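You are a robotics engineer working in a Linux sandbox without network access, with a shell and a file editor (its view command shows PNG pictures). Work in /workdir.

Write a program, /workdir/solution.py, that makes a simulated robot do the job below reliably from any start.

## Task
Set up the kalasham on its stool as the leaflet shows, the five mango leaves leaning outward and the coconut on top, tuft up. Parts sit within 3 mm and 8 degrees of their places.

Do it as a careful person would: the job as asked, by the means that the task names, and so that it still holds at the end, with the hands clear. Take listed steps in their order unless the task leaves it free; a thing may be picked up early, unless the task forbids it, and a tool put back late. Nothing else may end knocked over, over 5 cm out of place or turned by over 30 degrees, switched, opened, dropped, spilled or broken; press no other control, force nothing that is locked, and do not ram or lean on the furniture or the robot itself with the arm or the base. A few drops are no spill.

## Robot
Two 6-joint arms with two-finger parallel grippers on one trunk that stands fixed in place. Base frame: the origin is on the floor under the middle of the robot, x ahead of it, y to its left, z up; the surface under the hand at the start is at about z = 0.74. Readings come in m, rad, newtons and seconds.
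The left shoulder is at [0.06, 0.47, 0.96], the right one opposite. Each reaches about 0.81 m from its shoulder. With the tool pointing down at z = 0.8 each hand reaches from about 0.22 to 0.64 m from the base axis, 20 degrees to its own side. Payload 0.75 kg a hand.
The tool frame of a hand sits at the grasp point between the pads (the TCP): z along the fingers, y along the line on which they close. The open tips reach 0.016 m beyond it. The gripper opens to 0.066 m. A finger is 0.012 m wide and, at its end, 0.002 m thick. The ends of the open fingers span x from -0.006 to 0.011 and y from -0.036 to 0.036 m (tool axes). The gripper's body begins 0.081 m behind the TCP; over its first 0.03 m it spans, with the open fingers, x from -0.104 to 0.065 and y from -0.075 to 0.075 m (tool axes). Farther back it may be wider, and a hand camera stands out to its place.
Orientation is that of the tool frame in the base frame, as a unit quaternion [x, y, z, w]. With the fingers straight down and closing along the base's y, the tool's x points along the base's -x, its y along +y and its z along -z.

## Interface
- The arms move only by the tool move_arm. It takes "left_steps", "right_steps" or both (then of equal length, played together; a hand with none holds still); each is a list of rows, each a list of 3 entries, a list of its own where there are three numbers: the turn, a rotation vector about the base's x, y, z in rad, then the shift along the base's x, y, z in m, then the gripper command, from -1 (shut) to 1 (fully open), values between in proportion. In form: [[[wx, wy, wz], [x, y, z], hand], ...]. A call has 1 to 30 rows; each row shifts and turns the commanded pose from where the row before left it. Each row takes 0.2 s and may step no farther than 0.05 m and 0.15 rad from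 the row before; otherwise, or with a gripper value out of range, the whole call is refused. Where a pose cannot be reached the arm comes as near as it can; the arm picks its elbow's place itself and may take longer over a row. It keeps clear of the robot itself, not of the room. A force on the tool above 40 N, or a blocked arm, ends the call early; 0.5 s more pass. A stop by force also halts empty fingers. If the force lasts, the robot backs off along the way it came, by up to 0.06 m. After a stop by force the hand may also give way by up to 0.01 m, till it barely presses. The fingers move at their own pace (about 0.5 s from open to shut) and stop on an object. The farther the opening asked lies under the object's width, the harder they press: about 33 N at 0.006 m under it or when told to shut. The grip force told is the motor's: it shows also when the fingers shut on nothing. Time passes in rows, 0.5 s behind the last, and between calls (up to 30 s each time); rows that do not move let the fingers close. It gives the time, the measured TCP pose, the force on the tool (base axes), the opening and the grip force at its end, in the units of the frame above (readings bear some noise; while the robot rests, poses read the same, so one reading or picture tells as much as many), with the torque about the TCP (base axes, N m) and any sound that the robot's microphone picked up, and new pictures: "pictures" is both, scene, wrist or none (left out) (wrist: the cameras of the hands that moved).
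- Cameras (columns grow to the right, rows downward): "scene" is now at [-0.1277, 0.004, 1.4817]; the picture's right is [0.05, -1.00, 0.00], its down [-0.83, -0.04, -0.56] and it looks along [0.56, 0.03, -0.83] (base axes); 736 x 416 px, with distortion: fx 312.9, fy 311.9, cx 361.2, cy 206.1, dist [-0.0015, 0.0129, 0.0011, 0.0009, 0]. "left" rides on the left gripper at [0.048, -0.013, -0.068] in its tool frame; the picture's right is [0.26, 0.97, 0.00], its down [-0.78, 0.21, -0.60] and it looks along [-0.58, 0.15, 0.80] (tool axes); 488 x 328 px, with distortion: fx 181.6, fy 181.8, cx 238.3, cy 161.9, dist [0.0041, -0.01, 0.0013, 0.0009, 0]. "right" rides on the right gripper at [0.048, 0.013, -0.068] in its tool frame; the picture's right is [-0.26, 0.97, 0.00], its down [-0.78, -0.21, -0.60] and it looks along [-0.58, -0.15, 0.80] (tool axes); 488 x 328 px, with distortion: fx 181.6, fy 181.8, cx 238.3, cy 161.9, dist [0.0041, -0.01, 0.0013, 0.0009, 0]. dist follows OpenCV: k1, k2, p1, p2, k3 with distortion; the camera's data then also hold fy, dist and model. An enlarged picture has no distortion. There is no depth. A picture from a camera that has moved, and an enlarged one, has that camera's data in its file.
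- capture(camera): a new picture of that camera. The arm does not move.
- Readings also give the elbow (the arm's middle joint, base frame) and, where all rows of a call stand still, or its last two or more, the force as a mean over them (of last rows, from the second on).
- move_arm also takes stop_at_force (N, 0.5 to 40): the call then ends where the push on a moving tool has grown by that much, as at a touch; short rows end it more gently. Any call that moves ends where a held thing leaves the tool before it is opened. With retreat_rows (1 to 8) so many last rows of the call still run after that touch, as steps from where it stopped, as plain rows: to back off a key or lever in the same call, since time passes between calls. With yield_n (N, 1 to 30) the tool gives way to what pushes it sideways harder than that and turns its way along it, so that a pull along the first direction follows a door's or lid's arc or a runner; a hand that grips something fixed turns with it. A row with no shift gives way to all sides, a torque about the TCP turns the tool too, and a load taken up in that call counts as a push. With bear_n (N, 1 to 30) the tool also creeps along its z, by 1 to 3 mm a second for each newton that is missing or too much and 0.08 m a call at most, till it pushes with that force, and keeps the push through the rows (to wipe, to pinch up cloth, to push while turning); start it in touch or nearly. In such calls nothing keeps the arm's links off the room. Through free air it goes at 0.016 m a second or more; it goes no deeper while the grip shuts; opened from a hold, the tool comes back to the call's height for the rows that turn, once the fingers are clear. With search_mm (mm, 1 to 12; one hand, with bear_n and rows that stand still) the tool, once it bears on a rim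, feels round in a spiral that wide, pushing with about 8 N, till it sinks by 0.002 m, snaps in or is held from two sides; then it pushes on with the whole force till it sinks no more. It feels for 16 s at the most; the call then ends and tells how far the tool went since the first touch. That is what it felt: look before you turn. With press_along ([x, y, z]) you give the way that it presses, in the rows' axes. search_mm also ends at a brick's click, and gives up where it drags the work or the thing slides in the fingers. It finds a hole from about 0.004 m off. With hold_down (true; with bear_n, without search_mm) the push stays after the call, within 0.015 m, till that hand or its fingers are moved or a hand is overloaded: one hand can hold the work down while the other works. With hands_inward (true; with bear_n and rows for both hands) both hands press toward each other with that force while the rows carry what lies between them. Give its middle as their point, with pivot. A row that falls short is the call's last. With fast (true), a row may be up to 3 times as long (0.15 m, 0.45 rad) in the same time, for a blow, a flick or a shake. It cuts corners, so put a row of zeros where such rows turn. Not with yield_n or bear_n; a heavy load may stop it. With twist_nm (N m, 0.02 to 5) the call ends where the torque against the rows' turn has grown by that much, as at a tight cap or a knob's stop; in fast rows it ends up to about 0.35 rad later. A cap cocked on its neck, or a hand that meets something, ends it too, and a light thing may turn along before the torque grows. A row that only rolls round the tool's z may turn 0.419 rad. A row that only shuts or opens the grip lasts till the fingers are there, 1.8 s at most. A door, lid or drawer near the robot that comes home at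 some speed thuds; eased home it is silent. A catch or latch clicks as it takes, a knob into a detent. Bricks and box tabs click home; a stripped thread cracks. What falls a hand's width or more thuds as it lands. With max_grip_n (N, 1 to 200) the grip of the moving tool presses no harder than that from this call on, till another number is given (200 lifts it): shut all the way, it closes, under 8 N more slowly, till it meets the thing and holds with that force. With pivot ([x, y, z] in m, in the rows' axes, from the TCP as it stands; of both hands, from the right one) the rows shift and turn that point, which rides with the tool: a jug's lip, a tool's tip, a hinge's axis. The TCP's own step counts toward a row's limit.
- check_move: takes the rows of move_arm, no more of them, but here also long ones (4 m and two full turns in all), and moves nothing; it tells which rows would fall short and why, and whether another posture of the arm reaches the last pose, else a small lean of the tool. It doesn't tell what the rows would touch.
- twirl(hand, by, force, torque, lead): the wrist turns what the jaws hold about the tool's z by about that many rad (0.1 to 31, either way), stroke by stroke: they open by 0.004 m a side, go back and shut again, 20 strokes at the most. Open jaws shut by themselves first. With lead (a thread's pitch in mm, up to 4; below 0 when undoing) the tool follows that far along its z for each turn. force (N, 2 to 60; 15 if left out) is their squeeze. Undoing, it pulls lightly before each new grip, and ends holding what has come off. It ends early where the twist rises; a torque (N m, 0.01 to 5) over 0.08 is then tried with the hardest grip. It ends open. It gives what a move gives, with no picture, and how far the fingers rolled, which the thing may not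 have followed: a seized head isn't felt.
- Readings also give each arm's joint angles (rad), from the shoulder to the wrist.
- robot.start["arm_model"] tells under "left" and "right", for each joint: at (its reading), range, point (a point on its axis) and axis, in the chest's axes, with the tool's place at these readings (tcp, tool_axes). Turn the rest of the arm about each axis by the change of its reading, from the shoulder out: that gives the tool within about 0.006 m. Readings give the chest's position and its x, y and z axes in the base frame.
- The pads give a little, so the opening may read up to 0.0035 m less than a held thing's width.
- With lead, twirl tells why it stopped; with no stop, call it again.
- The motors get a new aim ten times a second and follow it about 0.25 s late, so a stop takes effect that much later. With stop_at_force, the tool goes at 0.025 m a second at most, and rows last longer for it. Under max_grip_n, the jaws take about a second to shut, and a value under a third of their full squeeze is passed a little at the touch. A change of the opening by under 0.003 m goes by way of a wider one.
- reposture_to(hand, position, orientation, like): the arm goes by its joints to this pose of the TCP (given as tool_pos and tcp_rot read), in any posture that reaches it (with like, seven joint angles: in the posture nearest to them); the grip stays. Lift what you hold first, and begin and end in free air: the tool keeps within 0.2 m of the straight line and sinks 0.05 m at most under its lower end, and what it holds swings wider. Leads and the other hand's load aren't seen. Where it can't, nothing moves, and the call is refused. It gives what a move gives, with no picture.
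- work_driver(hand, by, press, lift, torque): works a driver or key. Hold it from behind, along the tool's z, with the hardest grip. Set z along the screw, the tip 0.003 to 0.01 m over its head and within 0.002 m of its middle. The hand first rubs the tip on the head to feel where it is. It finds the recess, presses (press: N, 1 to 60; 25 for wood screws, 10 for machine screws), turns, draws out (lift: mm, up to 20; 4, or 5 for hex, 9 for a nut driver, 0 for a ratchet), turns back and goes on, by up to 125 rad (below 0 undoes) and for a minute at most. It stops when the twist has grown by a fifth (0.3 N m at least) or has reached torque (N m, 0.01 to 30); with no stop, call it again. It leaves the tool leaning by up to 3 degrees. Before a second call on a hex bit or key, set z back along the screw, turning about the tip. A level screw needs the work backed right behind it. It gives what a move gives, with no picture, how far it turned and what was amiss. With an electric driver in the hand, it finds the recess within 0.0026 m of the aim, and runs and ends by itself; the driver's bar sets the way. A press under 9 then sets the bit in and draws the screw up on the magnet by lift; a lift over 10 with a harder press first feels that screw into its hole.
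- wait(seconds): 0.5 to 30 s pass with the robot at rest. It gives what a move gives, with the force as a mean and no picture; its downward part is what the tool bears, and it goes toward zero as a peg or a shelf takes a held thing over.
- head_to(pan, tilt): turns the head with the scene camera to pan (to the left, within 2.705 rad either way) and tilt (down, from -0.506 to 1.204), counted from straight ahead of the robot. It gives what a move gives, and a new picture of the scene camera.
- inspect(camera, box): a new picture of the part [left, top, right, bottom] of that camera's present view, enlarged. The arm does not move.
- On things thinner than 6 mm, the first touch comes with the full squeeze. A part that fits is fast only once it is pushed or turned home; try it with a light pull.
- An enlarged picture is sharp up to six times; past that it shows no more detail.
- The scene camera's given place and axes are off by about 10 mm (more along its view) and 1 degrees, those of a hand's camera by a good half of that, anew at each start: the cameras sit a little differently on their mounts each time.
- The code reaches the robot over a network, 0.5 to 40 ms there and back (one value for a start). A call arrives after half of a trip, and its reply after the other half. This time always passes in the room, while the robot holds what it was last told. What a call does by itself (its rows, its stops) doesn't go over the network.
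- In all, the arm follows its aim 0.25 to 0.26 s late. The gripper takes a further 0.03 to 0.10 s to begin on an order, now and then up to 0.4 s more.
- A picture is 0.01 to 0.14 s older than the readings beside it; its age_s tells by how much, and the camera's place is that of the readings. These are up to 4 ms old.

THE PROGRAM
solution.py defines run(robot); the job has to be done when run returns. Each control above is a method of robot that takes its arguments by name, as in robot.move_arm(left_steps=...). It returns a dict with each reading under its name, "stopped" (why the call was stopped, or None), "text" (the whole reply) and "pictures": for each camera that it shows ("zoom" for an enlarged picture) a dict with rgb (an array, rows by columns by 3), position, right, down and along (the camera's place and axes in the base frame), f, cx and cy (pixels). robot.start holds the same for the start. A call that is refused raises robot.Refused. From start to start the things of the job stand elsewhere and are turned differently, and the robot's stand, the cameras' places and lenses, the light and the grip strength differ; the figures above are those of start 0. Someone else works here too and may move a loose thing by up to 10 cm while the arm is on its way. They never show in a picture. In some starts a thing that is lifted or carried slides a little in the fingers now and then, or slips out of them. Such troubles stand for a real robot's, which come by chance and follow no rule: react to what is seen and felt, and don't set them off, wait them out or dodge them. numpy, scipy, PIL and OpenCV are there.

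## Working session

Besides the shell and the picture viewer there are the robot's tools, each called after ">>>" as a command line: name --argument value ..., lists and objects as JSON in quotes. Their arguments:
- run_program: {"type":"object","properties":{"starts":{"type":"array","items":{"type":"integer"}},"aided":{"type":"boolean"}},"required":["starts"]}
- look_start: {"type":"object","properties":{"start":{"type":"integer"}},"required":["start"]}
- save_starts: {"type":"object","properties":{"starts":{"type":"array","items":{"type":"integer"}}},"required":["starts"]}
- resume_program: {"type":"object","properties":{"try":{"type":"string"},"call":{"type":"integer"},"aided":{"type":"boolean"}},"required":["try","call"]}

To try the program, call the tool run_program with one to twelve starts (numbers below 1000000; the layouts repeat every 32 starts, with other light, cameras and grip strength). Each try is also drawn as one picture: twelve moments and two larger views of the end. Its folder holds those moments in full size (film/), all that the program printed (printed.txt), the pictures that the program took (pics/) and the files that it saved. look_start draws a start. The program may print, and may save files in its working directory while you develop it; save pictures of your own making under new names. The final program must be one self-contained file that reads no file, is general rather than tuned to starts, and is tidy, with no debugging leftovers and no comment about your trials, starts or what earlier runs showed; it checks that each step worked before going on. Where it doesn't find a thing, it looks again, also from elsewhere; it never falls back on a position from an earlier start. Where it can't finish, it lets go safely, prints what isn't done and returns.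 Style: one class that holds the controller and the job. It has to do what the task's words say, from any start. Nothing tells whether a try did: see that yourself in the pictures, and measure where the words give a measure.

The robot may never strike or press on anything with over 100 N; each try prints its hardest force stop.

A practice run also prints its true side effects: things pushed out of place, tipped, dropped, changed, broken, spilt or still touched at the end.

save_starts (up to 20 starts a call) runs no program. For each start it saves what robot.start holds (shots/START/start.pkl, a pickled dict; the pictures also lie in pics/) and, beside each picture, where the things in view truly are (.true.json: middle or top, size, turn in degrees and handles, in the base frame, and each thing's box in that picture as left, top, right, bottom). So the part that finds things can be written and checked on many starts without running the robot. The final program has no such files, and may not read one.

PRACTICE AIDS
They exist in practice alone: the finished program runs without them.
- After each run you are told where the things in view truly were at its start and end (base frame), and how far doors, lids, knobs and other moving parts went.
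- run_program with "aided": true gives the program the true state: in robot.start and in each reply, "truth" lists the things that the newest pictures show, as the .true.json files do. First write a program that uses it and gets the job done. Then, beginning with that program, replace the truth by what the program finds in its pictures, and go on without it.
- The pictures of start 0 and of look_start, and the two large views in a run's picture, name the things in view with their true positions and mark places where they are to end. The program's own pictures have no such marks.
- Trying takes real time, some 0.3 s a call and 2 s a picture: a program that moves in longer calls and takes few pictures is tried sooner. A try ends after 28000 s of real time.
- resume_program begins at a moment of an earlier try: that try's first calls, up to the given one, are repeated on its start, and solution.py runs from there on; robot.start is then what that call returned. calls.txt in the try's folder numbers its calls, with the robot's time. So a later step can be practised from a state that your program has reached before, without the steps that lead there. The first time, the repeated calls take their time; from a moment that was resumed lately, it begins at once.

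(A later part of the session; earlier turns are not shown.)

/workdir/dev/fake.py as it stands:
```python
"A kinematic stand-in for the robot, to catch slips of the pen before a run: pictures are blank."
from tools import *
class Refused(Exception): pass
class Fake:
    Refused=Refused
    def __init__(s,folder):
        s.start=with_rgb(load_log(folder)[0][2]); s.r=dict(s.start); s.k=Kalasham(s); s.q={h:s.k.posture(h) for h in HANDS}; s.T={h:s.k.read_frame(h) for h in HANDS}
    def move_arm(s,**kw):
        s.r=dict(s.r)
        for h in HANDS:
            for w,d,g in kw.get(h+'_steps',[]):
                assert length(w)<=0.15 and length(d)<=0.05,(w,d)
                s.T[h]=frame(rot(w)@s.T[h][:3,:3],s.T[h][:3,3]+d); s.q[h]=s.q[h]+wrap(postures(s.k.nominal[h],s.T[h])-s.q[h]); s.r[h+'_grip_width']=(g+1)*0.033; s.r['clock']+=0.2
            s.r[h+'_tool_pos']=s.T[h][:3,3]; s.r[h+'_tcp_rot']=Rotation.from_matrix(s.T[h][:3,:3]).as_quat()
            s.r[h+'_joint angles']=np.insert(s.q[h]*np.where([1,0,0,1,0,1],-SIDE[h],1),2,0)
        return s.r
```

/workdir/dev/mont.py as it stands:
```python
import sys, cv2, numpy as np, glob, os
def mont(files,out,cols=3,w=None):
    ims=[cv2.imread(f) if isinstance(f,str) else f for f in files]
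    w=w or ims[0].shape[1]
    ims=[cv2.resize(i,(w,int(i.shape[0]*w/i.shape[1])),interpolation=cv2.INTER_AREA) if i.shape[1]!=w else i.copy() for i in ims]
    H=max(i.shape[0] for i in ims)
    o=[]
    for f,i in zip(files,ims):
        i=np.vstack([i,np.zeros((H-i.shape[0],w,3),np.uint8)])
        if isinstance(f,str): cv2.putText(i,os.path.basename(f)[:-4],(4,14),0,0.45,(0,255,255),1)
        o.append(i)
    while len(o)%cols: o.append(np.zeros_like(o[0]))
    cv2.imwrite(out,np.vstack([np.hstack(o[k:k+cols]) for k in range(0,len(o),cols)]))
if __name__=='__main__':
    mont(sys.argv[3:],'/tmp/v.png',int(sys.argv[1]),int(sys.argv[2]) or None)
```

```bash
cd /workdir && cat src/f_find.py src/p_look.py
```

```text
# ---------------------------------------------------------------- finding things

# Hue (degrees: middle and half range) and least saturation, where the table counts as white.
COLOURS = dict(felt=(-11, 11, 0.35), leaf=(128, 72, 0.17), pot=(15, 11, 0.28), collar=(40, 13, 0.42),
               ring=(29, 24, 0.42), marigold=(38, 19, 0.6), coconut=(36, 15, 0.3))
# How things may lie: tilt about their y, then roll about the level line ahead (degrees), and turns to try.
RESTS = dict(ring=[(0, 0, 1), (90, 0, 8)], pot=[(0, 0, 1), (53, 0, 12), (100, 0, 12)], marigold=[(0, 0, 1)],
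             collar=[(0, 0, 1), (22, 0, 6), (180, 0, 1)], coconut=[(0, 0, 1), (108, 0, 24)],
             leaf=[(54.6, roll, 30) for roll in (0, 24, -24, 46, -46, 75, -75, 180)])
SLOTS = frame(p=[(0.02, -0.16 - 0.05 * slot, 0.002) for slot in range(5)])


def table_white(view, board=None):
    """The colour of the bare table in a view, or None if little of it shows; with no board, that of its lighter part."""
    height, width = view['rgb'].shape[:2]
    uv = np.column_stack(combinations(np.arange(0, width, 6), np.arange(0, height, 6)))
    rgb, spots = view['rgb'][uv[:, 1], uv[:, 0]].astype(float), on_plane(view, uv, TABLE)
    if board is None:
        bare = (np.abs(spots - WORK_AREA.mean(0)) < np.ptp(WORK_AREA, axis=0) / 2).T[:2].all(0)
        bare &= rgb.min(1) > np.percentile(rgb[bare].min(1), 65)
    else:
        x, y, _ = np.abs(into(board, spots)).T
        bare = ((x > 0.17) | (y > 0.4)) & (x < 0.23) & (y < 0.5)
    bare &= (rgb.min(1) > 0.5 * rgb.max(1)) & (rgb.min(1) > 45) & (rgb.max(1) < 250)
    return np.median(rgb[bare] / rgb[bare, 1:2], 0) if bare.sum() > 40 else None


def likeness(view, kind):
    """How well each pixel's colour suits a kind of thing, from 0 to 1."""
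    if kind in view:
        return view[kind]
    if 'hsv' not in view:
        rgb = cv2.GaussianBlur(view['rgb'], (0, 0), 0.8) / np.float32(view['white'])
        view['hsv'] = cv2.split(cv2.cvtColor(rgb, cv2.COLOR_RGB2HSV))
    (hue, saturation, value), (middle, half, least) = view['hsv'], COLOURS[kind]
    view[kind] = (np.clip((half - np.abs(wrap(hue - middle, 360))) / (0.4 * half) + 0.5, 0, 1)
                  * np.clip((saturation - least) / 0.12 + 0.5, 0, 1) * np.clip(value / 14 - 0.6, 0, 1)).astype(np.float32)
    return view[kind]


def silhouette(uv, shape, pitch):
    """A mask of the given shape that covers skin points, which lie so many pixels apart."""
    reach = max(int(round(0.75 * pitch)), 1)
    mask = np.zeros(np.add(shape, 4 * reach), np.uint8)
    at = np.rint(uv).astype(int) + 2 * reach
    at = at[((at >= 0) & (at < mask.shape[::-1])).all(1)]
    mask[at[:, 1], at[:, 0]] = 1
    mask = cv2.morphologyEx(mask, cv2.MORPH_CLOSE, np.ones((2 * reach + 1,) * 2, np.uint8))
    return mask[2 * reach:-2 * reach, 2 * reach:-2 * reach]


def cover(view, things):
    """The pixels that the things take up."""
    mask = np.zeros(view['rgb'].shape[:2], np.uint8)
    for shape, T in things:
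        P = carry(T, shape['skin'])
        depth = into(view['T'], P)[:, 2]
        P = P[depth > 0.02]
        if len(P) and (shape['edges'] is None or shape['reach'] > 0.1):
            cv2.fillConvexPoly(mask, cv2.convexHull(np.clip(project(view, P), -9999, 9999).astype(np.int32)), 1)
        elif len(P):
            mask |= silhouette(project(view, P), mask.shape, min(5 * MM * view['f'] / depth[depth > 0.02].min(), 30))
    return mask


def guess_board(view):
    """The board's frame, in the middle of its top, from its red felt; or None."""
    x, y = np.meshgrid(np.arange(0.1, 0.9, 2 * MM), np.arange(-0.65, 0.65, 2 * MM))
    felt = sample(likeness(view, 'felt'), project(view, np.stack([x, y, FELT + 0 * x], -1))) > 0.5
    felt = cv2.morphologyEx(felt.astype(np.uint8), cv2.MORPH_OPEN, np.ones((5, 5), np.uint8)).astype(np.float32)
    best = (0.0, None)
    for yaw in np.arange(-30, 30.1, 1.5) * DEG:
        u, v = np.meshgrid(*[np.arange(-half, half + 1) * 2 * MM for half in (175, 215)])
        local = np.stack([u, v, 0 * u], -1) @ spin(2, yaw)
        inside = (np.abs(local[..., :2]) < [0.16, 0.39]).all(-1)
        score = cv2.filter2D(felt, -1, (inside / inside.sum()).astype(np.float32), borderType=cv2.BORDER_CONSTANT)
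        i = np.unravel_index(score.argmax(), score.shape)
        if score[i] > best[0]:
            best = (score[i], frame(spin(2, yaw), (x[i], y[i], FELT)))
    return best[1] if best[0] > 0.4 else None


def guess_leaflet(view, board):
    """The frame of the leaflet's page, in the middle of its lower edge, from the lines between its steps."""
    light = tones(view)[..., 2]
    lines = np.clip(cv2.morphologyEx(light, cv2.MORPH_BLACKHAT, np.ones((5, 5), np.uint8)), 0, 0.12)
    lines = lines * (np.abs(tones(view)[..., 0]) < 0.25) * (light > np.percentile(light, 45))
    lines -= cv2.GaussianBlur(lines, (0, 0), 14)
    grid = np.vstack([np.linspace((0, y, 10), (0, y, 188), 16) for y in (-202, -67.5, 67.5, 202)]
                     + [np.linspace((0, -202, z), (0, 202, z), 32) for z in (10, 100, 188)]) * MM
    best = np.array([0.22, 0, 0])
    for blur, spans in ((4, (0.08, 0.2, 18 * DEG)), (1.5, (0.008, 0.012, 2 * DEG))):
        x, y, yaw = combinations(*[b + np.linspace(-1, 1, n) * s for b, s, n in zip(best, spans, (33, 41, 25))])
        T = board @ frame(spin(2, yaw) @ spin(1, 27 * DEG), np.column_stack([x, y, 0 * x + TABLE - FELT]))
        score = sample(cv2.GaussianBlur(lines, (0, 0), blur), project(view, carry(T[::2], grid))).mean(1)
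        i = 2 * score.argmax()
        best = np.array([x[i], y[i], yaw[i]])
    # The lines fit nearly as well a column aside; the drawings fill only the three real ones.
    drawing = cv2.GaussianBlur(np.abs(light - cv2.GaussianBlur(light, (0, 0), 6)), (0, 0), 4)
    y, z = np.meshgrid(np.linspace(-20, 20, 5), np.r_[35:75:5, 125:165:5])
    cells = np.stack([0 * y, y, z], -1).reshape(-1, 3) * MM + np.arange(-2, 3)[:, None, None] * 0.135 * EY
    filled = np.log(sample(drawing, project(view, carry(T[i], cells))) + 0.005).mean(1)
    return T[i] @ frame(p=(np.convolve(filled, np.ones(3), 'valid').argmax() - 1) * 0.135 * EY)


def rest_turns(kind):
    turns = []
    for tilt, roll, count in RESTS[kind]:
        turns += list(spin(2, np.arange(count) * 2 * np.pi / count) @ spin(0, roll * DEG) @ spin(1, tilt * DEG))
    return turns


def patches(view, kind, shape, known, board):
    """Unexplained patches of a kind's colour on the table, largest first; the colour map; what isn't hidden."""
    size = view['rgb'].shape[:2]
    stays = [thing for thing in known if thing[0] is shape or kind != 'leaf' or 'page' in thing[0]]
    taken = cv2.dilate(cover(view, stays), np.ones((3, 3), np.uint8))
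    if kind != 'leaf':
        rim = np.vstack([line[0] for line in rectangle(0.16, 0.39, -4 * MM, (400, 400))])
        rim = carry(board, rim)[into(view['T'], carry(board, rim))[:, 2] > 0.05]
        for uv, depth in zip(project(view, rim), into(view['T'], rim)[:, 2]):
            cv2.circle(taken, np.clip(uv, -999, 9999).astype(int).tolist(), int(3.5 * MM * view['f'] / depth) + 1, 1, -1)
    uv = np.stack(np.meshgrid(np.arange(0, size[1], 4), np.arange(0, size[0], 4)), -1)
    x, y, _ = into(board, on_plane(view, uv, TABLE).reshape(-1, 3)).T
    inside = ((x > -0.222) & (x < 0.6) & (np.abs(y) < 0.66)).reshape(uv.shape[:2]).astype(np.uint8)
    like = likeness(view, kind) * (1 - taken) * cv2.resize(inside, size[::-1], interpolation=cv2.INTER_NEAREST)
    shown = np.maximum(1 - (taken | cover(view, list(known) + view['blind'])), like).astype(np.float32)
    marks = cv2.morphologyEx((like > 0.4).astype(np.uint8), cv2.MORPH_OPEN, np.ones((2, 2), np.uint8))
    count, labels, boxes, middles = cv2.connectedComponentsWithStats(cv2.dilate(marks, np.ones((11, 11), np.uint8)))
    areas, found = np.bincount(labels[marks > 0], minlength=count), []
    for box, middle, area in zip(boxes[1:], middles[1:], areas[1:]):
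        spot = on_plane(view, middle, FELT + 0.3 * shape['reach'])
        scale = view['f'] / into(view['T'], spot)[2]
        if (np.abs(into(board, spot)[:2]) < [0.45, 0.61]).all() and area > ((7 if kind == 'leaf' else 20) * MM * scale) ** 2:
            found.append(dict(box=box, middle=middle, spot=spot, scale=scale, area=area / scale ** 2))
    return sorted(found, key=lambda patch: -patch['area']), like, shown


def guesses(view, kind, shape, patch, like, shown):
    """Frames at which a solid on the table would best fill a patch of its colour, with their scores."""
    box, scale, found = patch['box'], patch['scale'], []
    k = min(1 / (1.5 * MM * scale), 1.0)
    half = int((shape['reach'] * 1.15 + 10 * MM) * scale * k)
    size = (int(box[2] * k) + 2 * half + 1, int(box[3] * k) + 2 * half + 1)
    place = np.column_stack([k * np.eye(2), half - k * box[:2]])
    like, shown = (cv2.warpAffine(image, place, size) for image in (like, shown))
    for R in rest_turns(kind):
        P = (shape.get('blade', shape['skin']) - shape['middle']) @ R.T
        mask = silhouette((project(view, P + patch['spot']) - patch['middle']) * k + half, (2 * half + 1,) * 2,
                          4 * MM * scale * k)
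        band = cv2.dilate(mask, np.ones((9, 9), np.uint8)) - mask
        hit, spill, area = (cv2.matchTemplate(image, template.astype(np.float32), cv2.TM_CCORR)
                            for image, template in ((like, mask), (like, band), (shown, mask)))
        score = hit / (0.75 * area + 0.25 * mask.sum() + spill + 30)
        row, column = np.unravel_index(score.argmax(), score.shape)
        height = FELT - ((shape['skin'] - shape['middle']) @ R[2]).min()
        T = frame(R, on_plane(view, box[:2] + np.array([column, row]) / k, height) - R @ shape['middle'])
        stem = 0.75 + 0.25 * shade(view, 'ring', carry(T, shape['stalk'])) if 'stalk' in shape else 1
        found.append((score[row, column] * stem, T))
    return found


def shade(view, kind, P):
    """How well the colour at the points suits a kind of thing, on average."""
    return sample(likeness(view, kind), project(view, P)[None]).mean() if len(P) > 5 else 0.0


def fill(view, kind, shape, T):
    """The share of a solid's visible skin that has its colour; what lies in deep shade counts half."""
    P = carry(T, shape['blade'][::3] if 'blade' in shape else shape['sparse'])
    P = P[in_picture(view, project(view, P))]
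    for other, at in before(view, shape, T, view['blind']):
        P = P[~hidden(other, at, P, view['T'][:3, 3], -MM, 2 * MM)]
    share = shade(view, kind, P)
    return max(share, 0.5 * (sample(view['hsv'][2], project(view, P)[None]) < 26).mean()) if len(P) > 5 else share


def facing(view, shape, T):
    """How well a solid's colour shows in a view: 1, or less for a leaf that is seen edge on."""
    if 'spine' not in shape:
        return 1.0
    toward = unit(into(T, view['T'][:3, 3]) - shape['spine'])
    return np.clip(np.abs((toward * np.cross(EY, shape['along'])).sum(1)).mean() / 0.3 - 0.3, 0.05, 1)


def rated(kind, shape, result, views):
    """A fit with its "worth": how well the edges and the colour in the views agree with it."""
    T = result['T']
    weights = [count * facing(view, shape, T) for view, (_, count) in zip(views, result['per_view'])]
    colours = [fill(view, kind, shape, T) if kind in COLOURS else 1 for view in views]
    colour = np.average(colours + [0.7], weights=weights + [5])
    return dict(result, worth=result['match'] * np.sqrt(colour) * min(result['count'] / 40, 1))


def best_turn(shape, T, turns, views):
    """The best fit among turns of a solid about its axis."""
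    spread = doubt(0.7 * MM, DEG) + np.outer(*[np.r_[0, 0, 0, T[:3, 2]]] * 2) * 3 * DEG
    return max((fit([(shape, T @ frame(spin(2, a * DEG)), spread)], views, False)[0][0] for a in turns),
               key=lambda result: result['match'])


def distinct(shape, candidates, count):
    """The best guesses that differ from each other."""
    picked = []
    for score, T in sorted(candidates, key=lambda item: -item[0]):
        if score < 0.2 or len(picked) == count or (picked and score < 0.65 * picked[0][0]):
            break
        apart = [gap(T @ frame(p=shape['middle']), other @ frame(p=shape['middle'])) for _, other in picked]
        if all(far > 15 * MM or turn > 20 * DEG for far, turn in apart):
            picked.append((score, T))
    return [T for _, T in picked]


def likeliest(views, kind, shape, frames, surfaces):
    """The best fit, set down on the surfaces, from guesses made in the first view; or None."""
    results = []
    for T in frames:
        # A leaf stands upright only in a slot of the rack.
        ground = surfaces[:2] if kind == 'leaf' and T[2, 2] > 0.97 else surfaces
        ray = unit(carry(T, shape['middle']) - views[0]['T'][:3, 3])
        T = lowered(shape, T, ray, ground)
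        for spread in (doubt(2.5 * MM, 7 * DEG), doubt(1.5 * MM, 3 * DEG)):
            (result,), moved = fit([(shape, T, spread)], views, spread[0, 0] > 2 * MM or len(views) > 1)
            T = lowered(shape, result['T'], ray, ground) if len(views) == 1 else result['T']
        if kind == 'collar':
            result = best_turn(shape, T, np.arange(0, 72, 9), moved)
            T = result['T']
        result = rated(kind, shape, dict(result, T=T), moved)
        floating = abs(lowered(shape, T, -UP, ground)[2, 3] - T[2, 3])
        usual = kind == 'leaf' or abs(T[2, 2]) > 0.85
        results.append(dict(result, worth=result['worth'] * (1 if usual else 0.92) * np.interp(floating / MM, [4, 12], [1, 0.85])))
        if results[-1]['worth'] > 0.68 and kind != 'leaf':
            break
    return max(results, key=lambda result: result['worth'], default=None)


def find(views, kind, shape, count, known, ground, board, near, former, least):
    """Fits of up to so many things of a kind, sought in the first view and checked in all.

    With near, only within a hand's width of that place; former frames of such things are tried too."""
    view, found, tried = views[0], [], []
    while len(found) < count:
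        things = list(known) + [(shape, result['T']) for result in found]
        spots, like, shown = patches(view, kind, shape, things, board)
        spots = [patch for patch in spots if all(length(patch['spot'] - spot) > 10 * MM for spot in tried)]
        if near is not None:
            spots = sorted([patch for patch in spots if length(patch['spot'] - near) < 0.14],
                           key=lambda patch: length(patch['spot'] - near) - np.sqrt(patch['area']))
        spots = spots[:1 if kind == 'leaf' else 8]
        if not spots:
            break
        tried += [patch['spot'] for patch in spots]
        candidates = [guess for patch in spots for guess in guesses(view, kind, shape, patch, like, shown)]
        frames = [T for T in former if kind != 'leaf' or length(carry(T, shape['middle']) - spots[0]['spot']) < 0.04]
        if kind == 'leaf':
            frames += [T for T in board @ SLOTS if shade(dict(view, leaf=like), kind, carry(T, shape['blade'])) > 0.5]
        else:
            frames += distinct(shape, [guess for guess in candidates if guess[1][2, 2] > 0.99], 1)
        frames += distinct(shape, [guess for guess in candidates if kind == 'leaf' or guess[1][2, 2] < 0.99], 4)
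        result = likeliest([dict(each, blind=each['blind'] + things) for each in views], kind, shape, frames, ground)
        if result is not None and result['worth'] > least * (0.3 if kind == 'leaf' and len(views) == 1 else 1):
            found.append(result)
    return found


    # ------------------------------------------------------------ finding and measuring

    def ground(self):
        return [(self.shape(name), self.at[name]) for name in ('table', 'board', 'rack', 'stand', 'stool')]

    def veiled(self, views, *but):
        """The views with all that could hide something in them but the named things."""
        things = self.solids(*FURNITURE, *but) + self.loads(*but)
        return [dict(view, blind=view['blind'] + things) for view in views]

    def looks(self, posts, points):
        """Views from posts: cameras, each with a posture that its hand is to take first, or with None."""
        views = [self.look(camera, points) for camera, q in posts if q is None]
        for hand, q in sorted([post for post in posts if post[1] is not None],
                              key=lambda post: travel(post[1], self.wanted[post[0]])):
            if travel(q, self.wanted[hand]) > 1e-3:
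                self.go(hand, q, still=3)
            views.append(self.look(hand, points))
        return views

    def views(self, cameras, points, *but):
        return self.veiled([self.look(camera, points) for camera in cameras], *but)

    def extent(self, name, margin=10 * MM):
        P = carry(self.where(name), self.shape(name)['sparse'])
        return np.vstack([P + margin * way for way in np.vstack([np.eye(3), -np.eye(3)])])

    def measure(self, spreads, views, tries=4):
        """Fits things (name: doubt) to views and notes those that are there. Gives the worth of each fit.

        A fit that suits one view alone counts for less, and is sought again along that view's line of sight."""
        parts, best = [(self.shape(name), self.where(name), spread) for name, spread in spreads.items()], None
        shape, T, spread = parts[0]
        for attempt in range(tries):
            parts[0] = (shape, T, spread * (1 + attempt / 3))
            if attempt % 2:
                surest = views[np.argmax([match * min(count, 25) for match, count in best[0]['per_view']])]
                sight = np.r_[unit(carry(T, shape['middle']) - surest['T'][:3, 3]), 0, 0, 0]
                parts[0] = (shape, best[0]['T'], 0.7 * spread + np.outer(sight, sight) * 4 * MM)
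            results, moved = fit(parts, views, seed=attempt)
            results = [rated(kind_of(name), self.shape(name), result, moved) for name, result in zip(spreads, results)]
            matches = sorted(match for match, count in results[0]['per_view'] if count > 20)
            results[0]['worth'] *= np.interp(([1] + matches)[-2:][0], [0.25, 0.5], [0.7, 1])
            if best is None or results[0]['worth'] > best[0]['worth']:
                best = results
            if best[0]['worth'] > 0.6:
                break
        for name, result in zip(spreads, best):
            if result['worth'] > SURE:
                self.note(name, result['T'])
        return [result['worth'] for result in best]

    def see(self, views, kind, near=None, least=0.4):
        """Notes the loose parts of a kind that views show, in place of those they should have shown. Gives their names."""
        loose = [name for name in PARTS if kind_of(name) == kind and name not in self.done and not self.holder(name)]
        former = [self.at.pop(name) for name in loose
                  if name in self.at and (near is None or kind != 'leaf' or length(self.middle(name) - near) < 0.09)]
        missing = [name for name in loose if name not in self.at]
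        known = self.solids(*FURNITURE) + self.loads()
        found = find(views, kind, self.shapes[kind], len(missing), known, self.ground(), self.at['board'], near, former, least)
        for name, result in zip(missing, found):
            self.note(name, result['T'])
        return missing[:len(found)]

    def survey(self, view, kinds=('coconut', 'pot', 'collar', 'marigold', 'ring', 'leaf')):
        """Notes the loose parts in an overview, the plain ones first, so that no look-alike takes their place."""
        view = dict(view, T=self.head, white=self.white['scene'])
        for kind in [kind for kind in kinds if kind == 'leaf' or not self.see([view], kind, least=0.62)]:
            self.see([view], kind)

    def furnish(self, view):
        """Notes the board, and what stands by it, from the head's overview."""
        view = dict(view, T=self.head)
        view['white'] = table_white(view)
        board = None if view['white'] is None else guess_board(view)
        if board is None:
            raise Setback('the board is not in sight')
        (result,), _ = fit([(self.shapes['board'], board, doubt([4 * MM, 4 * MM, 0], [0, 0, DEG]))], [view])
        board = result['T']
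        self.at.update(board=board, table=board, wall=board, rack=board, stand=board @ frame(p=(0.08, 0.31, 0.009)),
                       leaflet=guess_leaflet(view, board))
        for camera in ('scene',) + HANDS:
            white = table_white(view if camera == 'scene' else lens_view(self.lens[camera], camera_frame(self.lens[camera])), board)
            self.white[camera] = self.white.get('scene', view['white']) if white is None else white

    def prepare(self):
        """Finds the board and the stool, calibrates on it and finds the parts."""
        for hand in HANDS:
            self.rest(hand)
        view = self.overview()
        self.furnish(view)
        stool = guess_stool(view)
        if stool is None:
            raise Setback('the stool is not in sight')
        self.at['stool'] = stool
        if not self.calibrate():
            raise Setback('the cameras could not be calibrated on the stool')
        self.furnish(view)
        self.at['stool'] = self.squared(self.at['stool'], view)
        self.survey(view)
        self.ready = True

    def squared(self, stool, view):
        """The stool's frame turned by whole dots, so that it suits the stool's sides."""
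        best = best_turn(self.shapes['stool'], stool, np.arange(4) * 22.5, [dict(view, T=self.head)])['T']
        turn = bearing((inverse(stool) @ best)[:3, 0])
        return stool @ frame(spin(2, turn - wrap(turn, 22.5 * DEG)))

    def follow_stool(self):
        """Measures the stool again, looks for it if it has been moved, and takes what stands on it along."""
        old, level = self.at['stool'], doubt([2.5 * MM, 2.5 * MM, 0], [0, 0, 1.5 * DEG])
        if self.measure({'stool': level}, self.views(['scene'], self.extent('stool', 15 * MM), 'stool'))[0] < SURE:
            view = self.overview()
            stool = guess_stool(view)
            if stool is None:
                raise Setback('the stool is not in sight')
            stool = self.squared(stool, view)
            turn = wrap(bearing(stool[:3, 0]) - bearing(old[:3, 0]), 90 * DEG)
            self.at['stool'] = frame(spin(2, turn) @ old[:3, :3], np.r_[stool[:2, 3], old[2, 3]])
            for name in self.done:
                self.at[name] = self.at['stool'] @ inverse(old) @ self.at[name]
            self.measure({'stool': level}, self.views(['scene'], self.extent('stool', 15 * MM), 'stool'))

    def look_down(self, spot):
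        """Views of a place on the table: from the nearer hand if one can see it, and from the head."""
        points = spot + box_skin(0, np.array([0.12, 0.12, 0.02]), 1)
        for hand in HANDS:
            self.rest(hand)
        views = [self.look('scene', points)]
        for hand in sorted(HANDS, key=lambda hand: -SIDE[hand] * spot[1]):
            if self.held[hand]:
                continue
            self.opening[hand] = WIDEST
            q = self.viewpoints(hand, spot, 0.18, 0.24, 35 * DEG)[:200]
            q = q[self.clearance(hand, q, self.obstacles(hand)) > 10 * MM]
            eyes = (linkage(self.arm[hand], q)[0] @ self.arm[hand]['mount'])[:, :3, 3]
            others = [thing for thing in self.solids(*FURNITURE) if length(carry(thing[1], thing[0]['middle']) - spot) > 0.04]
            free = room(np.linspace(spot + 20 * MM * UP, eyes, 14), others).min(0)
            worth = np.minimum(free, 0.02) * 30 + 2 * unit(eyes - spot)[:, 2] - 0.5 * travel(q, self.wanted[hand])
            if len(q):
                self.go(hand, q[worth.argmax()], still=3)
                return [self.look(hand, points)] + views
        return views

    def locate(self, name):
        """Looks at a loose part from close by. Gives the names of the parts of its kind that lie there."""
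        spot = self.middle(name)
        return self.see(self.look_down(spot), kind_of(name), spot)

    def search(self, name):
        """Looks for a part that isn't where it was: with the head, then along the table with the hands."""
        for hand in HANDS:
            self.rest(hand)
        self.survey(self.overview(), [kind_of(name)])
        for y, x in zip(*combinations((-0.3, -0.45, -0.15, 0.0, 0.15, 0.3, 0.45), (0.09, -0.09))):
            if any(kind_of(other) == kind_of(name) and other in self.at and other not in self.done for other in PARTS):
                return
            spot = carry(self.at['board'], (x, y, 0))
            self.see(self.look_down(spot), kind_of(name), spot)
        raise Setback(f'the {kind_of(name)} is not to be found')

    def insight(self, camera, T, parts, focus, things):
        """What a camera at a frame would tell of where each of the parts (shape, frame) is about a point."""
        view, gains = dict(lens_view(self.lens[camera], T), blind=[]), []
        for shape, at in parts:
            others = before(view, shape, at, things + [part for part in parts if part[1] is not at])
            P, _, normal, _ = outline(view, shape, at, others)
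            J = normal_motion(view, P, normal, focus)[:, :3] * np.exp(-length(P - focus) / 0.05)[:, None] * MM
            gains.append(J.T @ J * ((4.8 if camera == 'scene' else 2.7) * facing(view, shape, at)) ** 2)
        return np.array(gains)

    def best_view(self, hand, q, parts, focus, things, near, known=0):
        """Of some postures, one near a given one in which a hand's camera and the head's add most to what is known
        of parts (shape, frame) about a point. Gives it, and what each of the two cameras tells there."""
        options = []
        for posture in q:
            limbs = self.limbs(hand, posture, self.opening[hand])
            mine = self.insight(hand, limbs[0][1] @ self.arm[hand]['mount'], parts, focus, things + limbs[:1])
            head = self.insight('scene', self.head, parts, focus, things + limbs)
            cost = blur(known + mine + head) + 0.3 * blur(mine) + 0.15 * travel(posture, near)
            options.append((cost, posture, mine, head))
        return min(options, key=lambda option: option[0])[1:]

    def lookouts(self, hand, parts, focus, things, known=0):
        """Posts that tell where parts (shape, frame) are about a point: the head, and one or two of a free hand."""
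        self.opening[hand] = WIDEST
        q = self.viewpoints(hand, focus, 0.16, 0.26, 8 * DEG, 3000)[:300]
        q = q[self.clearance(hand, q, things + parts) > 12 * MM]
        eyes = (linkage(self.arm[hand], q)[0] @ self.arm[hand]['mount'])[:, :3, 3]
        in_sight = 20 * room(np.linspace(focus + 0.25 * (eyes - focus), eyes, 12), things).min(0)
        posts, other, near = [('scene', None)], self.head[:3, 3], self.wanted[hand]
        for _ in range(min(len(q), 2)):
            promise = (np.sin(angle(eyes - focus, other - focus)) + in_sight - 0.3 * travel(q, near)
                       + self.random.uniform(0, 0.3, len(q)))
            near, mine, head = self.best_view(hand, q[np.argsort(-promise)[:12]], parts, focus, things, near, known)
            known, other = known + mine, eyes[travel(q, near).argmin()]
            posts.append((hand, near))
            if blur(known + head) < 0.62:
                break
        return posts
```

```bash
cd /workdir && cat src/d_vision.py; cat dev/snap.py dev/p1.py dev/p2.py
```

```text
# ---------------------------------------------------------------- pictures
# A view is a dict: "rgb", "T" (the camera's frame: right, down, along), "f", "c" and "blind" (solids
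# with their frames that may hide things).

def camera_frame(picture):
    u, _, v = np.linalg.svd(np.column_stack([picture['right'], picture['down'], picture['along']]))
    return frame(u @ v, picture['position'])


def lens_view(picture, T):
    return dict(rgb=picture['rgb'], T=T, f=picture['f'], c=np.array([picture['cx'], picture['cy']]))


def mosaic(views):
    """One view from several that were taken from the same place, their exposures matched where they overlap."""
    f, c = views[0]['f'], np.max([view['c'] for view in views], 0)
    size = tuple(np.max([c - view['c'] + view['rgb'].shape[1::-1] for view in views], 0).astype(int))
    whole, filled = np.zeros((size[1], size[0], 3), np.float32), np.zeros(size[::-1], bool)
    for view in views:
        k = f / view['f']
        place = np.column_stack([k * np.eye(2), c - k * view['c']])
        tile = cv2.warpAffine(view['rgb'], place, size, flags=cv2.INTER_CUBIC, borderMode=cv2.BORDER_REPLICATE)
        covers = cv2.warpAffine(np.ones(view['rgb'].shape[:2], np.float32), place, size) > 0.99
        both = covers & filled
        gain = whole[both].sum(0) / (tile[both].sum(0) + 1) if both.sum() > 500 else 1.0
        whole[covers & ~filled] = tile[covers & ~filled] * gain
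        filled |= covers
    whole *= 150 / np.percentile(whole[::4, ::4, 1], 80)
    return dict(views[0], rgb=np.clip(whole, 0, 255).astype(np.uint8), c=c)


def project(view, P):
    Q = into(view['T'], P)
    return Q[..., :2] / np.maximum(Q[..., 2:], 1e-4) * view['f'] + view['c']


def rays(view, uv):
    d = (np.asarray(uv, float) - view['c']) / view['f']
    return unit(np.concatenate([d, np.ones_like(d[..., :1])], -1) @ view['T'][:3, :3].T)


def on_plane(view, uv, z):
    d, eye = rays(view, uv), view['T'][:3, 3]
    return eye + d * (z - eye[2]) / np.minimum(d[..., 2:], -1e-3)


def in_picture(view, uv, margin=2):
    height, width = view['rgb'].shape[:2]
    return (uv >= margin).all(-1) & (uv[..., 0] < width - 1 - margin) & (uv[..., 1] < height - 1 - margin)


def sample(image, uv):
    flat = uv.reshape(-1, uv.shape[-2], 2).astype(np.float32)
    out = cv2.remap(image, flat, None, cv2.INTER_LINEAR, borderMode=cv2.BORDER_REPLICATE)
    return out.reshape(uv.shape[:-1] + image.shape[2:])


def tones(view):
    """Greenness, yellowness and brightness, as logarithms, so that shade changes mainly the last."""
    if 'tones' not in view:
        r, g, b = cv2.split(np.log(cv2.GaussianBlur(view['rgb'].astype(np.float32), (0, 0), 0.7) + 12))
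        view['tones'] = cv2.merge([1.3 * (g - r), 0.7 * ((g + r) / 2 - b), 0.75 * (0.3 * r + 0.6 * g + 0.1 * b)])
    return view['tones']


def hidden(shape, T, P, eye, margin, pitch):
    """Which of the points the solid hides from the eye."""
    Q, e = into(T, P), into(T, eye)
    d, far = unit(e - Q), length(e - Q)
    nearest = ((shape['middle'] - Q) * d).sum(1)
    chord = (shape['reach'] + abs(margin)) ** 2 - length(Q + d * nearest[:, None] - shape['middle']) ** 2
    chord = np.sqrt(np.maximum(chord, 0))
    t, end = np.maximum(nearest - chord, 1.2 * MM), np.minimum(nearest + chord, far - 5 * MM)
    out, live = np.zeros(len(P), bool), np.flatnonzero(t < end)
    while len(live):
        room = shape['distance'](Q[live] + d[live] * t[live, None]) - margin
        out[live[room < 0]] = True
        t[live] += np.maximum(room * 0.9, pitch)
        live = live[(room >= 0) & (t[live] < end[live])]
    return out


def before(view, shape, T, things):
    """Those of the things that could hide some of a solid, even if it were a little elsewhere."""
    eye, middle = view['T'][:3, 3], carry(T, shape['middle'])
    line = np.linspace(eye, middle, 40)
    width = np.linspace(0, shape['reach'] + 15 * MM, 40) + length(middle - eye) / 80 + 5 * MM
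    return [(other, at) for other, at in things if (other['distance'](into(at, line)) < width).any()]


def outline(view, shape, T, others=()):
    """The edge samples of a solid that show in a view: points, pixels, normals in the picture, kinds."""
    eye = view['T'][:3, 3]
    P, D, kind = shape['edges'](into(T, eye))
    P, D = carry(T, P), D @ T[:3, :3].T
    uv = project(view, P)
    keep = in_picture(view, uv) & (length(np.cross(D, unit(P - eye))) > 0.2) & (into(view['T'], P)[:, 2] > 0.02)
    keep[keep] = ~hidden(shape, T, P[keep], eye, -0.3 * MM, 0.9 * MM)
    for other, at in list(view['blind']) + list(others):
        keep[keep] = ~hidden(other, at, P[keep], eye, other.get('halo', -0.3 * MM), 1.2 * MM)
    along = unit(project(view, P + D * 1e-4) - uv)
    return P[keep], uv[keep], np.column_stack([-along[:, 1], along[:, 0]])[keep], kind[keep]


def edge_strength(view, uv, normal, kind, span):
    """For each sample, how much like its edge the picture is at each pixel along its normal (0 to 1)."""
    steps = np.arange(-span - 2, span + 3)
    across = np.column_stack([normal[:, 1], -normal[:, 0]])
    line = uv[:, None] + steps[:, None] * normal[:, None]
    profile = sum(sample(tones(view), line + k * across[:, None]) for k in (-1.3, 0, 1.3)) / 3
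    slope = (profile[:, 3:-1] - profile[:, 1:-3]) / 2
    strength = length(slope)
    green = kind == GREEN
    strength[green] = np.maximum(-slope[green][..., 0], 0) * 0.8 + 0.2 * strength[green]
    light = profile[kind == VEIN][..., 2]
    strength[kind == VEIN] = np.maximum(light[:, 2:-2] - np.maximum(light[:, 4:], light[:, :-4]), 0)
    return strength / (strength + 0.035)


def nearest_edges(strength, width):
    """Offset and strength of the edge that each sample most likely belongs to."""
    span = strength.shape[1] // 2
    left, mid, right = strength[:, :-2], strength[:, 1:-1], strength[:, 2:]
    offset = np.arange(1 - span, span) + 0.5 * (left - right) / np.minimum(left - 2 * mid + right, -1e-6)
    worth = np.where((mid >= left) & (mid > right) & (mid > 0.27), mid * np.exp(-0.5 * (offset / width) ** 2), 0)
    rows, best = np.arange(len(mid)), worth.argmax(1)
    found = worth[rows, best] > 0
    return np.where(found, offset[rows, best], 0), np.where(found, mid[rows, best], 0)


def doubt(shift, turn):
    """The spread of a pose: standard deviations of its shift (m) and its turn (rad), per axis or for all."""
    return np.diag(np.r_[np.broadcast_to(shift, 3), np.broadcast_to(turn, 3)].astype(float))


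def swinging(tool, middle, shift, turn):
    """The spread of a part that may slide between the pads and swing about the line on which they close."""
    R, arm = tool[:3, :3], middle - carry(tool, FINGERTIP)
    turns = R * [turn / 2, turn, turn / 2]
    return np.block([[R * [shift, shift / 2, shift], np.cross(turns.T, arm).T], [np.zeros((3, 3)), turns]])


# How far the head's camera and a hand's may be from where they are thought to be.
VIEW_DOUBT = (doubt(0.5 * MM, 0.1 * DEG), doubt(1.5 * MM, 0.3 * DEG))
SURE = 0.45


def normal_motion(view, P, normal, about):
    """Pixels along each normal per unit of shift, and of turn about a point, of the sampled points."""
    Q = into(view['T'], P)
    g = np.column_stack([normal, -(normal * Q[:, :2]).sum(1) / Q[:, 2]]) * (view['f'] / Q[:, 2:])
    g = g @ view['T'][:3, :3].T
    return np.hstack([g, np.cross(P - about, g)])


def blur(gains):
    """About how many mm of doubt are left, given the information (per mm²) on the places of some parts."""
    return np.sqrt(np.trace(np.linalg.inv(gains + 0.1 * np.eye(3)), axis1=1, axis2=2).sum())


def fit(parts, views, search=True, seed=0):
    """Lays solids (shape, frame, doubt) over the edges in the views; a view's "doubt" lets its camera move.

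    Gives for each part a dict: "T", "cov" (of its middle's shift and its turn), "match" (the share of its
    visible edge samples that lie on an edge), "count" and "per_view"; and the views as they were moved.
    """
    rng = np.random.default_rng(seed)
    views = [dict(view, tones=tones(view), blind=[thing for thing in view['blind'] if any(
        before(view, *part[:2], [thing]) for part in parts)]) for view in views]
    spreads = [part[2] for part in parts] + [view.get('doubt', doubt(0, 0)) for view in views]
    pivots = [carry(T, shape['middle']) for shape, T, _ in parts]
    pivots += [pivots[0]] * len(views)
    starts = [part[1] for part in parts] + [view['T'] for view in views]
    size = 6 * len(spreads)
    u = np.zeros(size)

    def linearise(scale, least):
        moves = [S @ x for S, x in zip(spreads, u.reshape(-1, 6))]
        now = [shifted(turned(T, m[3:], c), m[:3]) for T, m, c in zip(starts, moves, pivots)]
        moved = [dict(view, T=T) for view, T in zip(views, now[len(parts):])]
        found = []
        for k, view in enumerate(moved, len(parts)):
            for i, (shape, _, _) in enumerate(parts):
                others = [(part[0], now[j]) for j, part in enumerate(parts) if j != i]
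                P, uv, normal, kind = outline(view, shape, now[i], others)
                coarse = np.maximum(shape.get('rough', 0) * view['f'] / into(view['T'], P)[:, 2:], 1)
                J = np.zeros((len(P), size))
                for b, sign in ((i, 1), (k, -1)):
                    J[:, 6 * b:6 * b + 6] = sign * normal_motion(view, P, normal, pivots[b] + moves[b][:3]) @ spreads[b]
                found.append((i, k - len(parts), view, uv, normal * coarse, kind, J / coarse))
        J = np.vstack([item[6] for item in found])
        if len(J) < 12:
            return now, moved, J, None, None
        span = int(np.clip(3 * scale * np.percentile(length(J), 80), least, 70))
        table = np.vstack([edge_strength(*item[2:6], span) for item in found if len(item[3])])
        return now, moved, J, table, np.vstack([np.tile(item[:2], (len(item[3]), 1)) for item in found])

    for scale in (1.0, 0.45, 0.15) if search else ():
        _, _, J, table, _ = linearise(scale, 5)
        if table is None:
            break
        span = table.shape[1] // 2
        table = np.maximum(table - gaussian_filter1d(table, 5, axis=1), 0) + 0.25 * table
        mean, root, rows = np.zeros(size), np.eye(size) * scale, np.arange(len(J)) * table.shape[1]
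        for _ in range(7):
            tries = mean + rng.standard_normal((500, size)) @ root.T
            tries[0] = mean
            blur = np.clip(np.median(length(J @ root)) / 4, 0.5, 5)
            soft = gaussian_filter1d(maximum_filter1d(table, int(blur) * 2 + 1, axis=1), blur, axis=1).ravel()
            at = np.clip(np.rint((tries @ J.T).astype(np.float32)) + span, 0, 2 * span).astype(int)
            worth = soft[at + rows].mean(1) - 0.002 * ((u + tries) ** 2).sum(1)
            best = tries[np.argsort(-worth)[:40]]
            new = np.average(best, 0, weights=np.linspace(1, 0.1, 40) ** 2)
            spread = (best - new).T @ (best - new) / 40
            root = np.linalg.cholesky(0.8 * spread + 0.2 * root @ root.T + 1e-8 * np.eye(size))
            mean = new
        u = u + mean
    normal_matrix = np.eye(size)
    for width in (3.0, 2.0, 1.3, 1.0):
        _, _, J, table, _ = linearise(0, int(2.5 * width) + 2)
        if table is None:
            break
        offset, strength = nearest_edges(table, width)
        step = np.zeros(size)
        for _ in range(4):
            w = strength / (1 + ((offset - J @ step) / (0.6 * width)) ** 2) ** 2 * 0.5
            normal_matrix = (J.T * w) @ J + np.eye(size)
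            step = np.linalg.solve(normal_matrix, (J.T * w) @ offset - u)
        u = u + step
    now, moved, J, table, owner = linearise(0, 4)
    cov = np.linalg.inv(normal_matrix)
    if table is None:
        good, owner = np.zeros(0), np.zeros((0, 2))
    else:
        offset, strength = nearest_edges(table, 1.0)
        good = (strength > 0) * np.exp(-0.5 * (offset / 0.9) ** 2)
    results = []
    for i in range(len(parts)):
        mine, b = owner[:, 0] == i, slice(6 * i, 6 * i + 6)
        shares = [good[mine & (owner[:, 1] == k)] for k in range(len(views))]
        results.append(dict(T=now[i], cov=spreads[i] @ cov[b, b] @ spreads[i].T, count=int(mine.sum()),
                            match=good[mine].sum() / max(mine.sum(), 1), strain=length(u[b]),
                            per_view=[(x.sum() / max(len(x), 1), len(x)) for x in shares]))
    return results, moved


"restores the program's state at a snapshot of a run"
import tools
from tools import *
exec(compile(open('/workdir/dev/rec.py').read(),'rec.py','exec'),tools.__dict__)
from tools import Dev, drawn, TRUE
from functools import cache
SHAPES=make_shapes(); GRASPS={k:make_grasps(k,SHAPES[k]) for k in SEATS}
log_of=cache(load_log)
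class Again:
    "gives the logged replies again"
    def __init__(s,folder,n,truth): s.L=log_of(folder); s.n=n; s.truth=truth; s.start=s.L[0][2]
    def __getattr__(s,name):
        def call(**kw):
            s.n+=1; assert s.L[s.n][0]==name,(s.n,name); r=with_rgb(s.L[s.n][2]); s.truth=r.get('truth') or s.truth; return r
        return call
class Off(Dev):
    def say(s,*a): s.lines.append(' '.join(map(str,a))); s.loud and print(s.lines[-1])
    def snap(s,*a): pass
    def picture(s,tag,names,views):
        items=[(s.shape(n),s.where(n)) for n in names if n in s.at or s.holder(n)]
        if items and s.draw: s.shots.append(np.hstack([drawn(v,items) for v in views]))
    def unpacked(s,d):
        v=dict(d,blind=[(s.shapes[x] if isinstance(x,str) else getattr(tools,x[0])(*x[1:]),T) for x,T in d['blind']])
        if 'rgb' not in v: v['rgb']=cv2.imread(s.robot.L[d['call']][2]['pictures']['zoom']['file'])[...,::-1].copy()
        return v
def restore(file,loud=True,draw=True):
    folder=os.path.dirname(os.path.dirname(file)); state,args,*truth=pickle.load(open(file,'rb')); k=Off.__new__(Off); k.tried=[]; k.astray={}; k.relays={}; k.crowds={}; k.placings=dict.fromkeys(PARTS,0); k.__dict__.update(state)
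    k.shapes,k.grasps,k.loud,k.draw,k.lines,k.shots=SHAPES,GRASPS,loud,draw,[],[]; k.robot=Again(folder,int(os.path.basename(file)[:4]),truth[0] if truth else [])
    return k,args
def snaps(run,pat='*'): return sorted(glob.glob(f'/workdir/runs/{run}/snap/{pat}.pkl'))
def sheet(ims,cols=2,path='/tmp/v.png',scale=1):
    h=max(i.shape[0] for i in ims); w=max(i.shape[1] for i in ims); ims=[np.pad(i,((0,h-i.shape[0]),(0,w-i.shape[1]),(0,0))) for i in ims]; ims+=[0*ims[0]]*(-len(ims)%cols)
    cv2.imwrite(path,cv2.resize(np.vstack([np.hstack(ims[i:i+cols]) for i in range(0,len(ims),cols)]),None,fx=scale,fy=scale,interpolation=cv2.INTER_AREA))
"offline planning statistics on the 32 layouts (true poses; leaves: rolled by guess)"
from tools import *
import json
from fake import Fake
NAME=dict(ring='pot ring',pot='kalasham pot',marigold='marigold',collar='collar',coconut='coconut')
def world(n):
    k=Kalasham(Fake('runs/011_start34')); t=json.load(open(glob.glob(f'shots/{n}/pics/*scene.true.json')[0]))['things']
    b=tr(t,'board')[0]; B=frame(spin(2,b['yaw']*DEG+np.pi/2),np.r_[b['centre'][:2],FELT]); st=tr(t,'stool')[0]
    k.at.update(board=B,table=B,wall=B,rack=B,stand=B@frame(p=(0.08,0.31,0.009)),leaflet=B@frame(spin(1,27*DEG),(0.22,0,-0.009)),stool=frame(spin(2,st['yaw']*DEG),np.r_[st['centre'][:2],STOOL_TOP]))
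    rng=np.random.default_rng(n); ground=[(k.shapes[x],B) for x in('table','board','rack')]
    for name,s in NAME.items():
        x=tr(t,s)
        if not x: x=[dict(centre=[.6,.3,.8],yaw=0,tilt=0)]
        x=x[0]; R=spin(2,x['yaw']*DEG)@spin(1,x['tilt']*DEG); k.at[name]=frame(R,x['centre']-R@k.shapes[name]['middle'])
    for name,x in zip(LEAVES,tr(t,'mango')):
        roll=np.arccos(np.clip(np.cos(x['tilt']*DEG)/np.cos(54.6*DEG),-1,1))*rng.choice([-1,1])
        R=spin(2,x['yaw']*DEG)@(spin(0,roll)@spin(1,54.6*DEG) if x['tilt']>20 else np.eye(3)); T=frame(R,x['centre']-R@k.shapes['leaf']['middle'])
        k.at[name]=lowered(k.shapes['leaf'],T,-UP,ground) if x['tilt']>20 else T
    real=pickle.load(open('/workdir/dev/worlds.pkl','rb'))[n]; guess=[k.at[x] for x in LEAVES if x in k.at]; mid=k.shapes['leaf']['middle']; k.at=dict(real)
    for x in LEAVES:
        if x not in k.at: k.at[x]=max(guess,key=lambda T:min(length(carry(T,mid)-k.middle(o)) for o in LEAVES if o in k.at))
    for h in HANDS: k.wanted[h]=rest_posture(h)
    return k
def one(n):
    k=world(n); txt='%2d '%n; t0=time.process_time()
    for name in PARTS:
        k.relays.clear()
        if name in LEAVES: name=k.easiest([x for x in LEAVES if x not in k.done])
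        c,h,g=k.best_grasp(name,k.at[name]); txt+='%s '%(name[:3] if name not in LEAVES else 'L'+name[-1])
        if h is None: txt+='NOPICK '; seat=k.next_seats(name)[0]
        else:
            txt+='%s%.1f'%(h[0],c)+('w' if name in LEAVES and g['width']>.02 else 's' if name in LEAVES and g['width']>.0025 else 'f' if name=='pot' and g['width']<.02 else '')+('/%.0f'%(angle(g['at'][:3,1],k.grasps['leaf']['at'][g['base']][:3,1])/DEG) if name in LEAVES else ''); del k.at[name]
            for it in range(3):
                p=k.placing(h,name,g['holds'][None],np.array([g['width']]))[0]
                if p.min()<np.inf: break
                k.held[h]=(name,inverse(g['holds'])); k.reply=dict(k.reply,**{h+'_grip_width':g['width']})
                if name in LEAVES:
                    m=k.meeting(h); k.held[h]=None
                    if m is None: txt+='>NOMEET'; break
                    h=OTHER[h]; g=m[1]; txt+='>'+h[0]
                else:
                    T=k.spare_place(h); k.held[h]=None
                    if T is None: txt+='>NOSPOT'; break
                    c,h,g=k.best_grasp(name,T); txt+='>%s%.1f'%(h[0],c)
            txt+='(%.1f) '%p.min(); seat=k.next_seats(name)[p.argmin()]
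        k.at[name]=seat; k.done.append(name)
    print(txt+'%.0fs'%(time.process_time()-t0),flush=True)
if __name__=='__main__':
    cv2.setNumThreads(1)
    from multiprocessing import Pool
    Pool(2).map(one,[int(a) for a in sys.argv[1:]] or range(32),1)
"tells why leaves cannot be grasped once the pot and the collar stand"
from p1 import *
def stacked(n):
    k=world(n)
    for name in PARTS[:4]: k.at[name]=k.next_seats(name)[0]; k.done.append(name)
    return k
def why(a):
    n,name=a; k=stacked(n); T=k.at[name]; g=askew(k.shapes['leaf'],k.grasps['leaf'],T); tools=T@g['at']; m=k.middle(name); txt=''
    for x in LEAVES:
        if x!=name: del k.at[x]
    for h in HANDS:
        sh=k.arm[h]['shoulder']
        if length((m-sh)[:2])>.8: continue
        q=postures(k.arm[h],np.stack([back(tools,f) for f in (0,.01,.025,.06)],1)); ok=slack(q).min(1)>0.04
        axis=carry(T,k.shapes['leaf']['spine'][-1])-T[:3,3]
        txt+='\n  %s dist %.3f dir %.0f reach %d'%(h,length((m-sh)[:2]),wrap(bearing(axis)-bearing(m-sh))/DEG,ok.sum())
        if not ok.any(): continue
        F={x:np.min([k.clearance(h,q[ok,i],[(k.shape(x),k.at[x])],g['opening'][ok]) for i in range(4)],0) for x in k.at}
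        tot=np.min(list(F.values()),0)
        for i in np.argsort(-tot)[:2]: txt+=' | w%.0f lean %.0f '%(g['width'][ok][i]*1000,angle(tools[ok][i,:3,2],-UP)/DEG)+' '.join('%s %.1f'%(x,F[x][i]*1000) for x in F if F[x][i]<.001)
    return '%d %s at %s tilt %.0f roll %.0f'%(n,name,m.round(3),angle(T[:3,2],UP)/DEG,np.arcsin(T[2,1])/DEG)+txt
if __name__=='__main__':
    from multiprocessing import Pool
    cv2.setNumThreads(1); print('\n'.join(Pool(2).map(why,[(int(a.split(':')[0]),'leaf'+a.split(':')[1]) for a in sys.argv[1:]])))
```

```bash
cd /workdir && A=runs/028_start148/fits; B=runs/028_start153/fits; C=runs/028_start158/fits; python3 dev/mont.py 2 1000 $A/0293_leaf2.jpg $A/0366_leaf5.jpg $A/0373_load.jpg $A/0382_leaf5.jpg $A/0489_leaf5.jpg $B/0505_leaf4.jpg $B/0522_seeleaf.jpg $C/0317_leaf3.jpg
```

```text
(no output)
```

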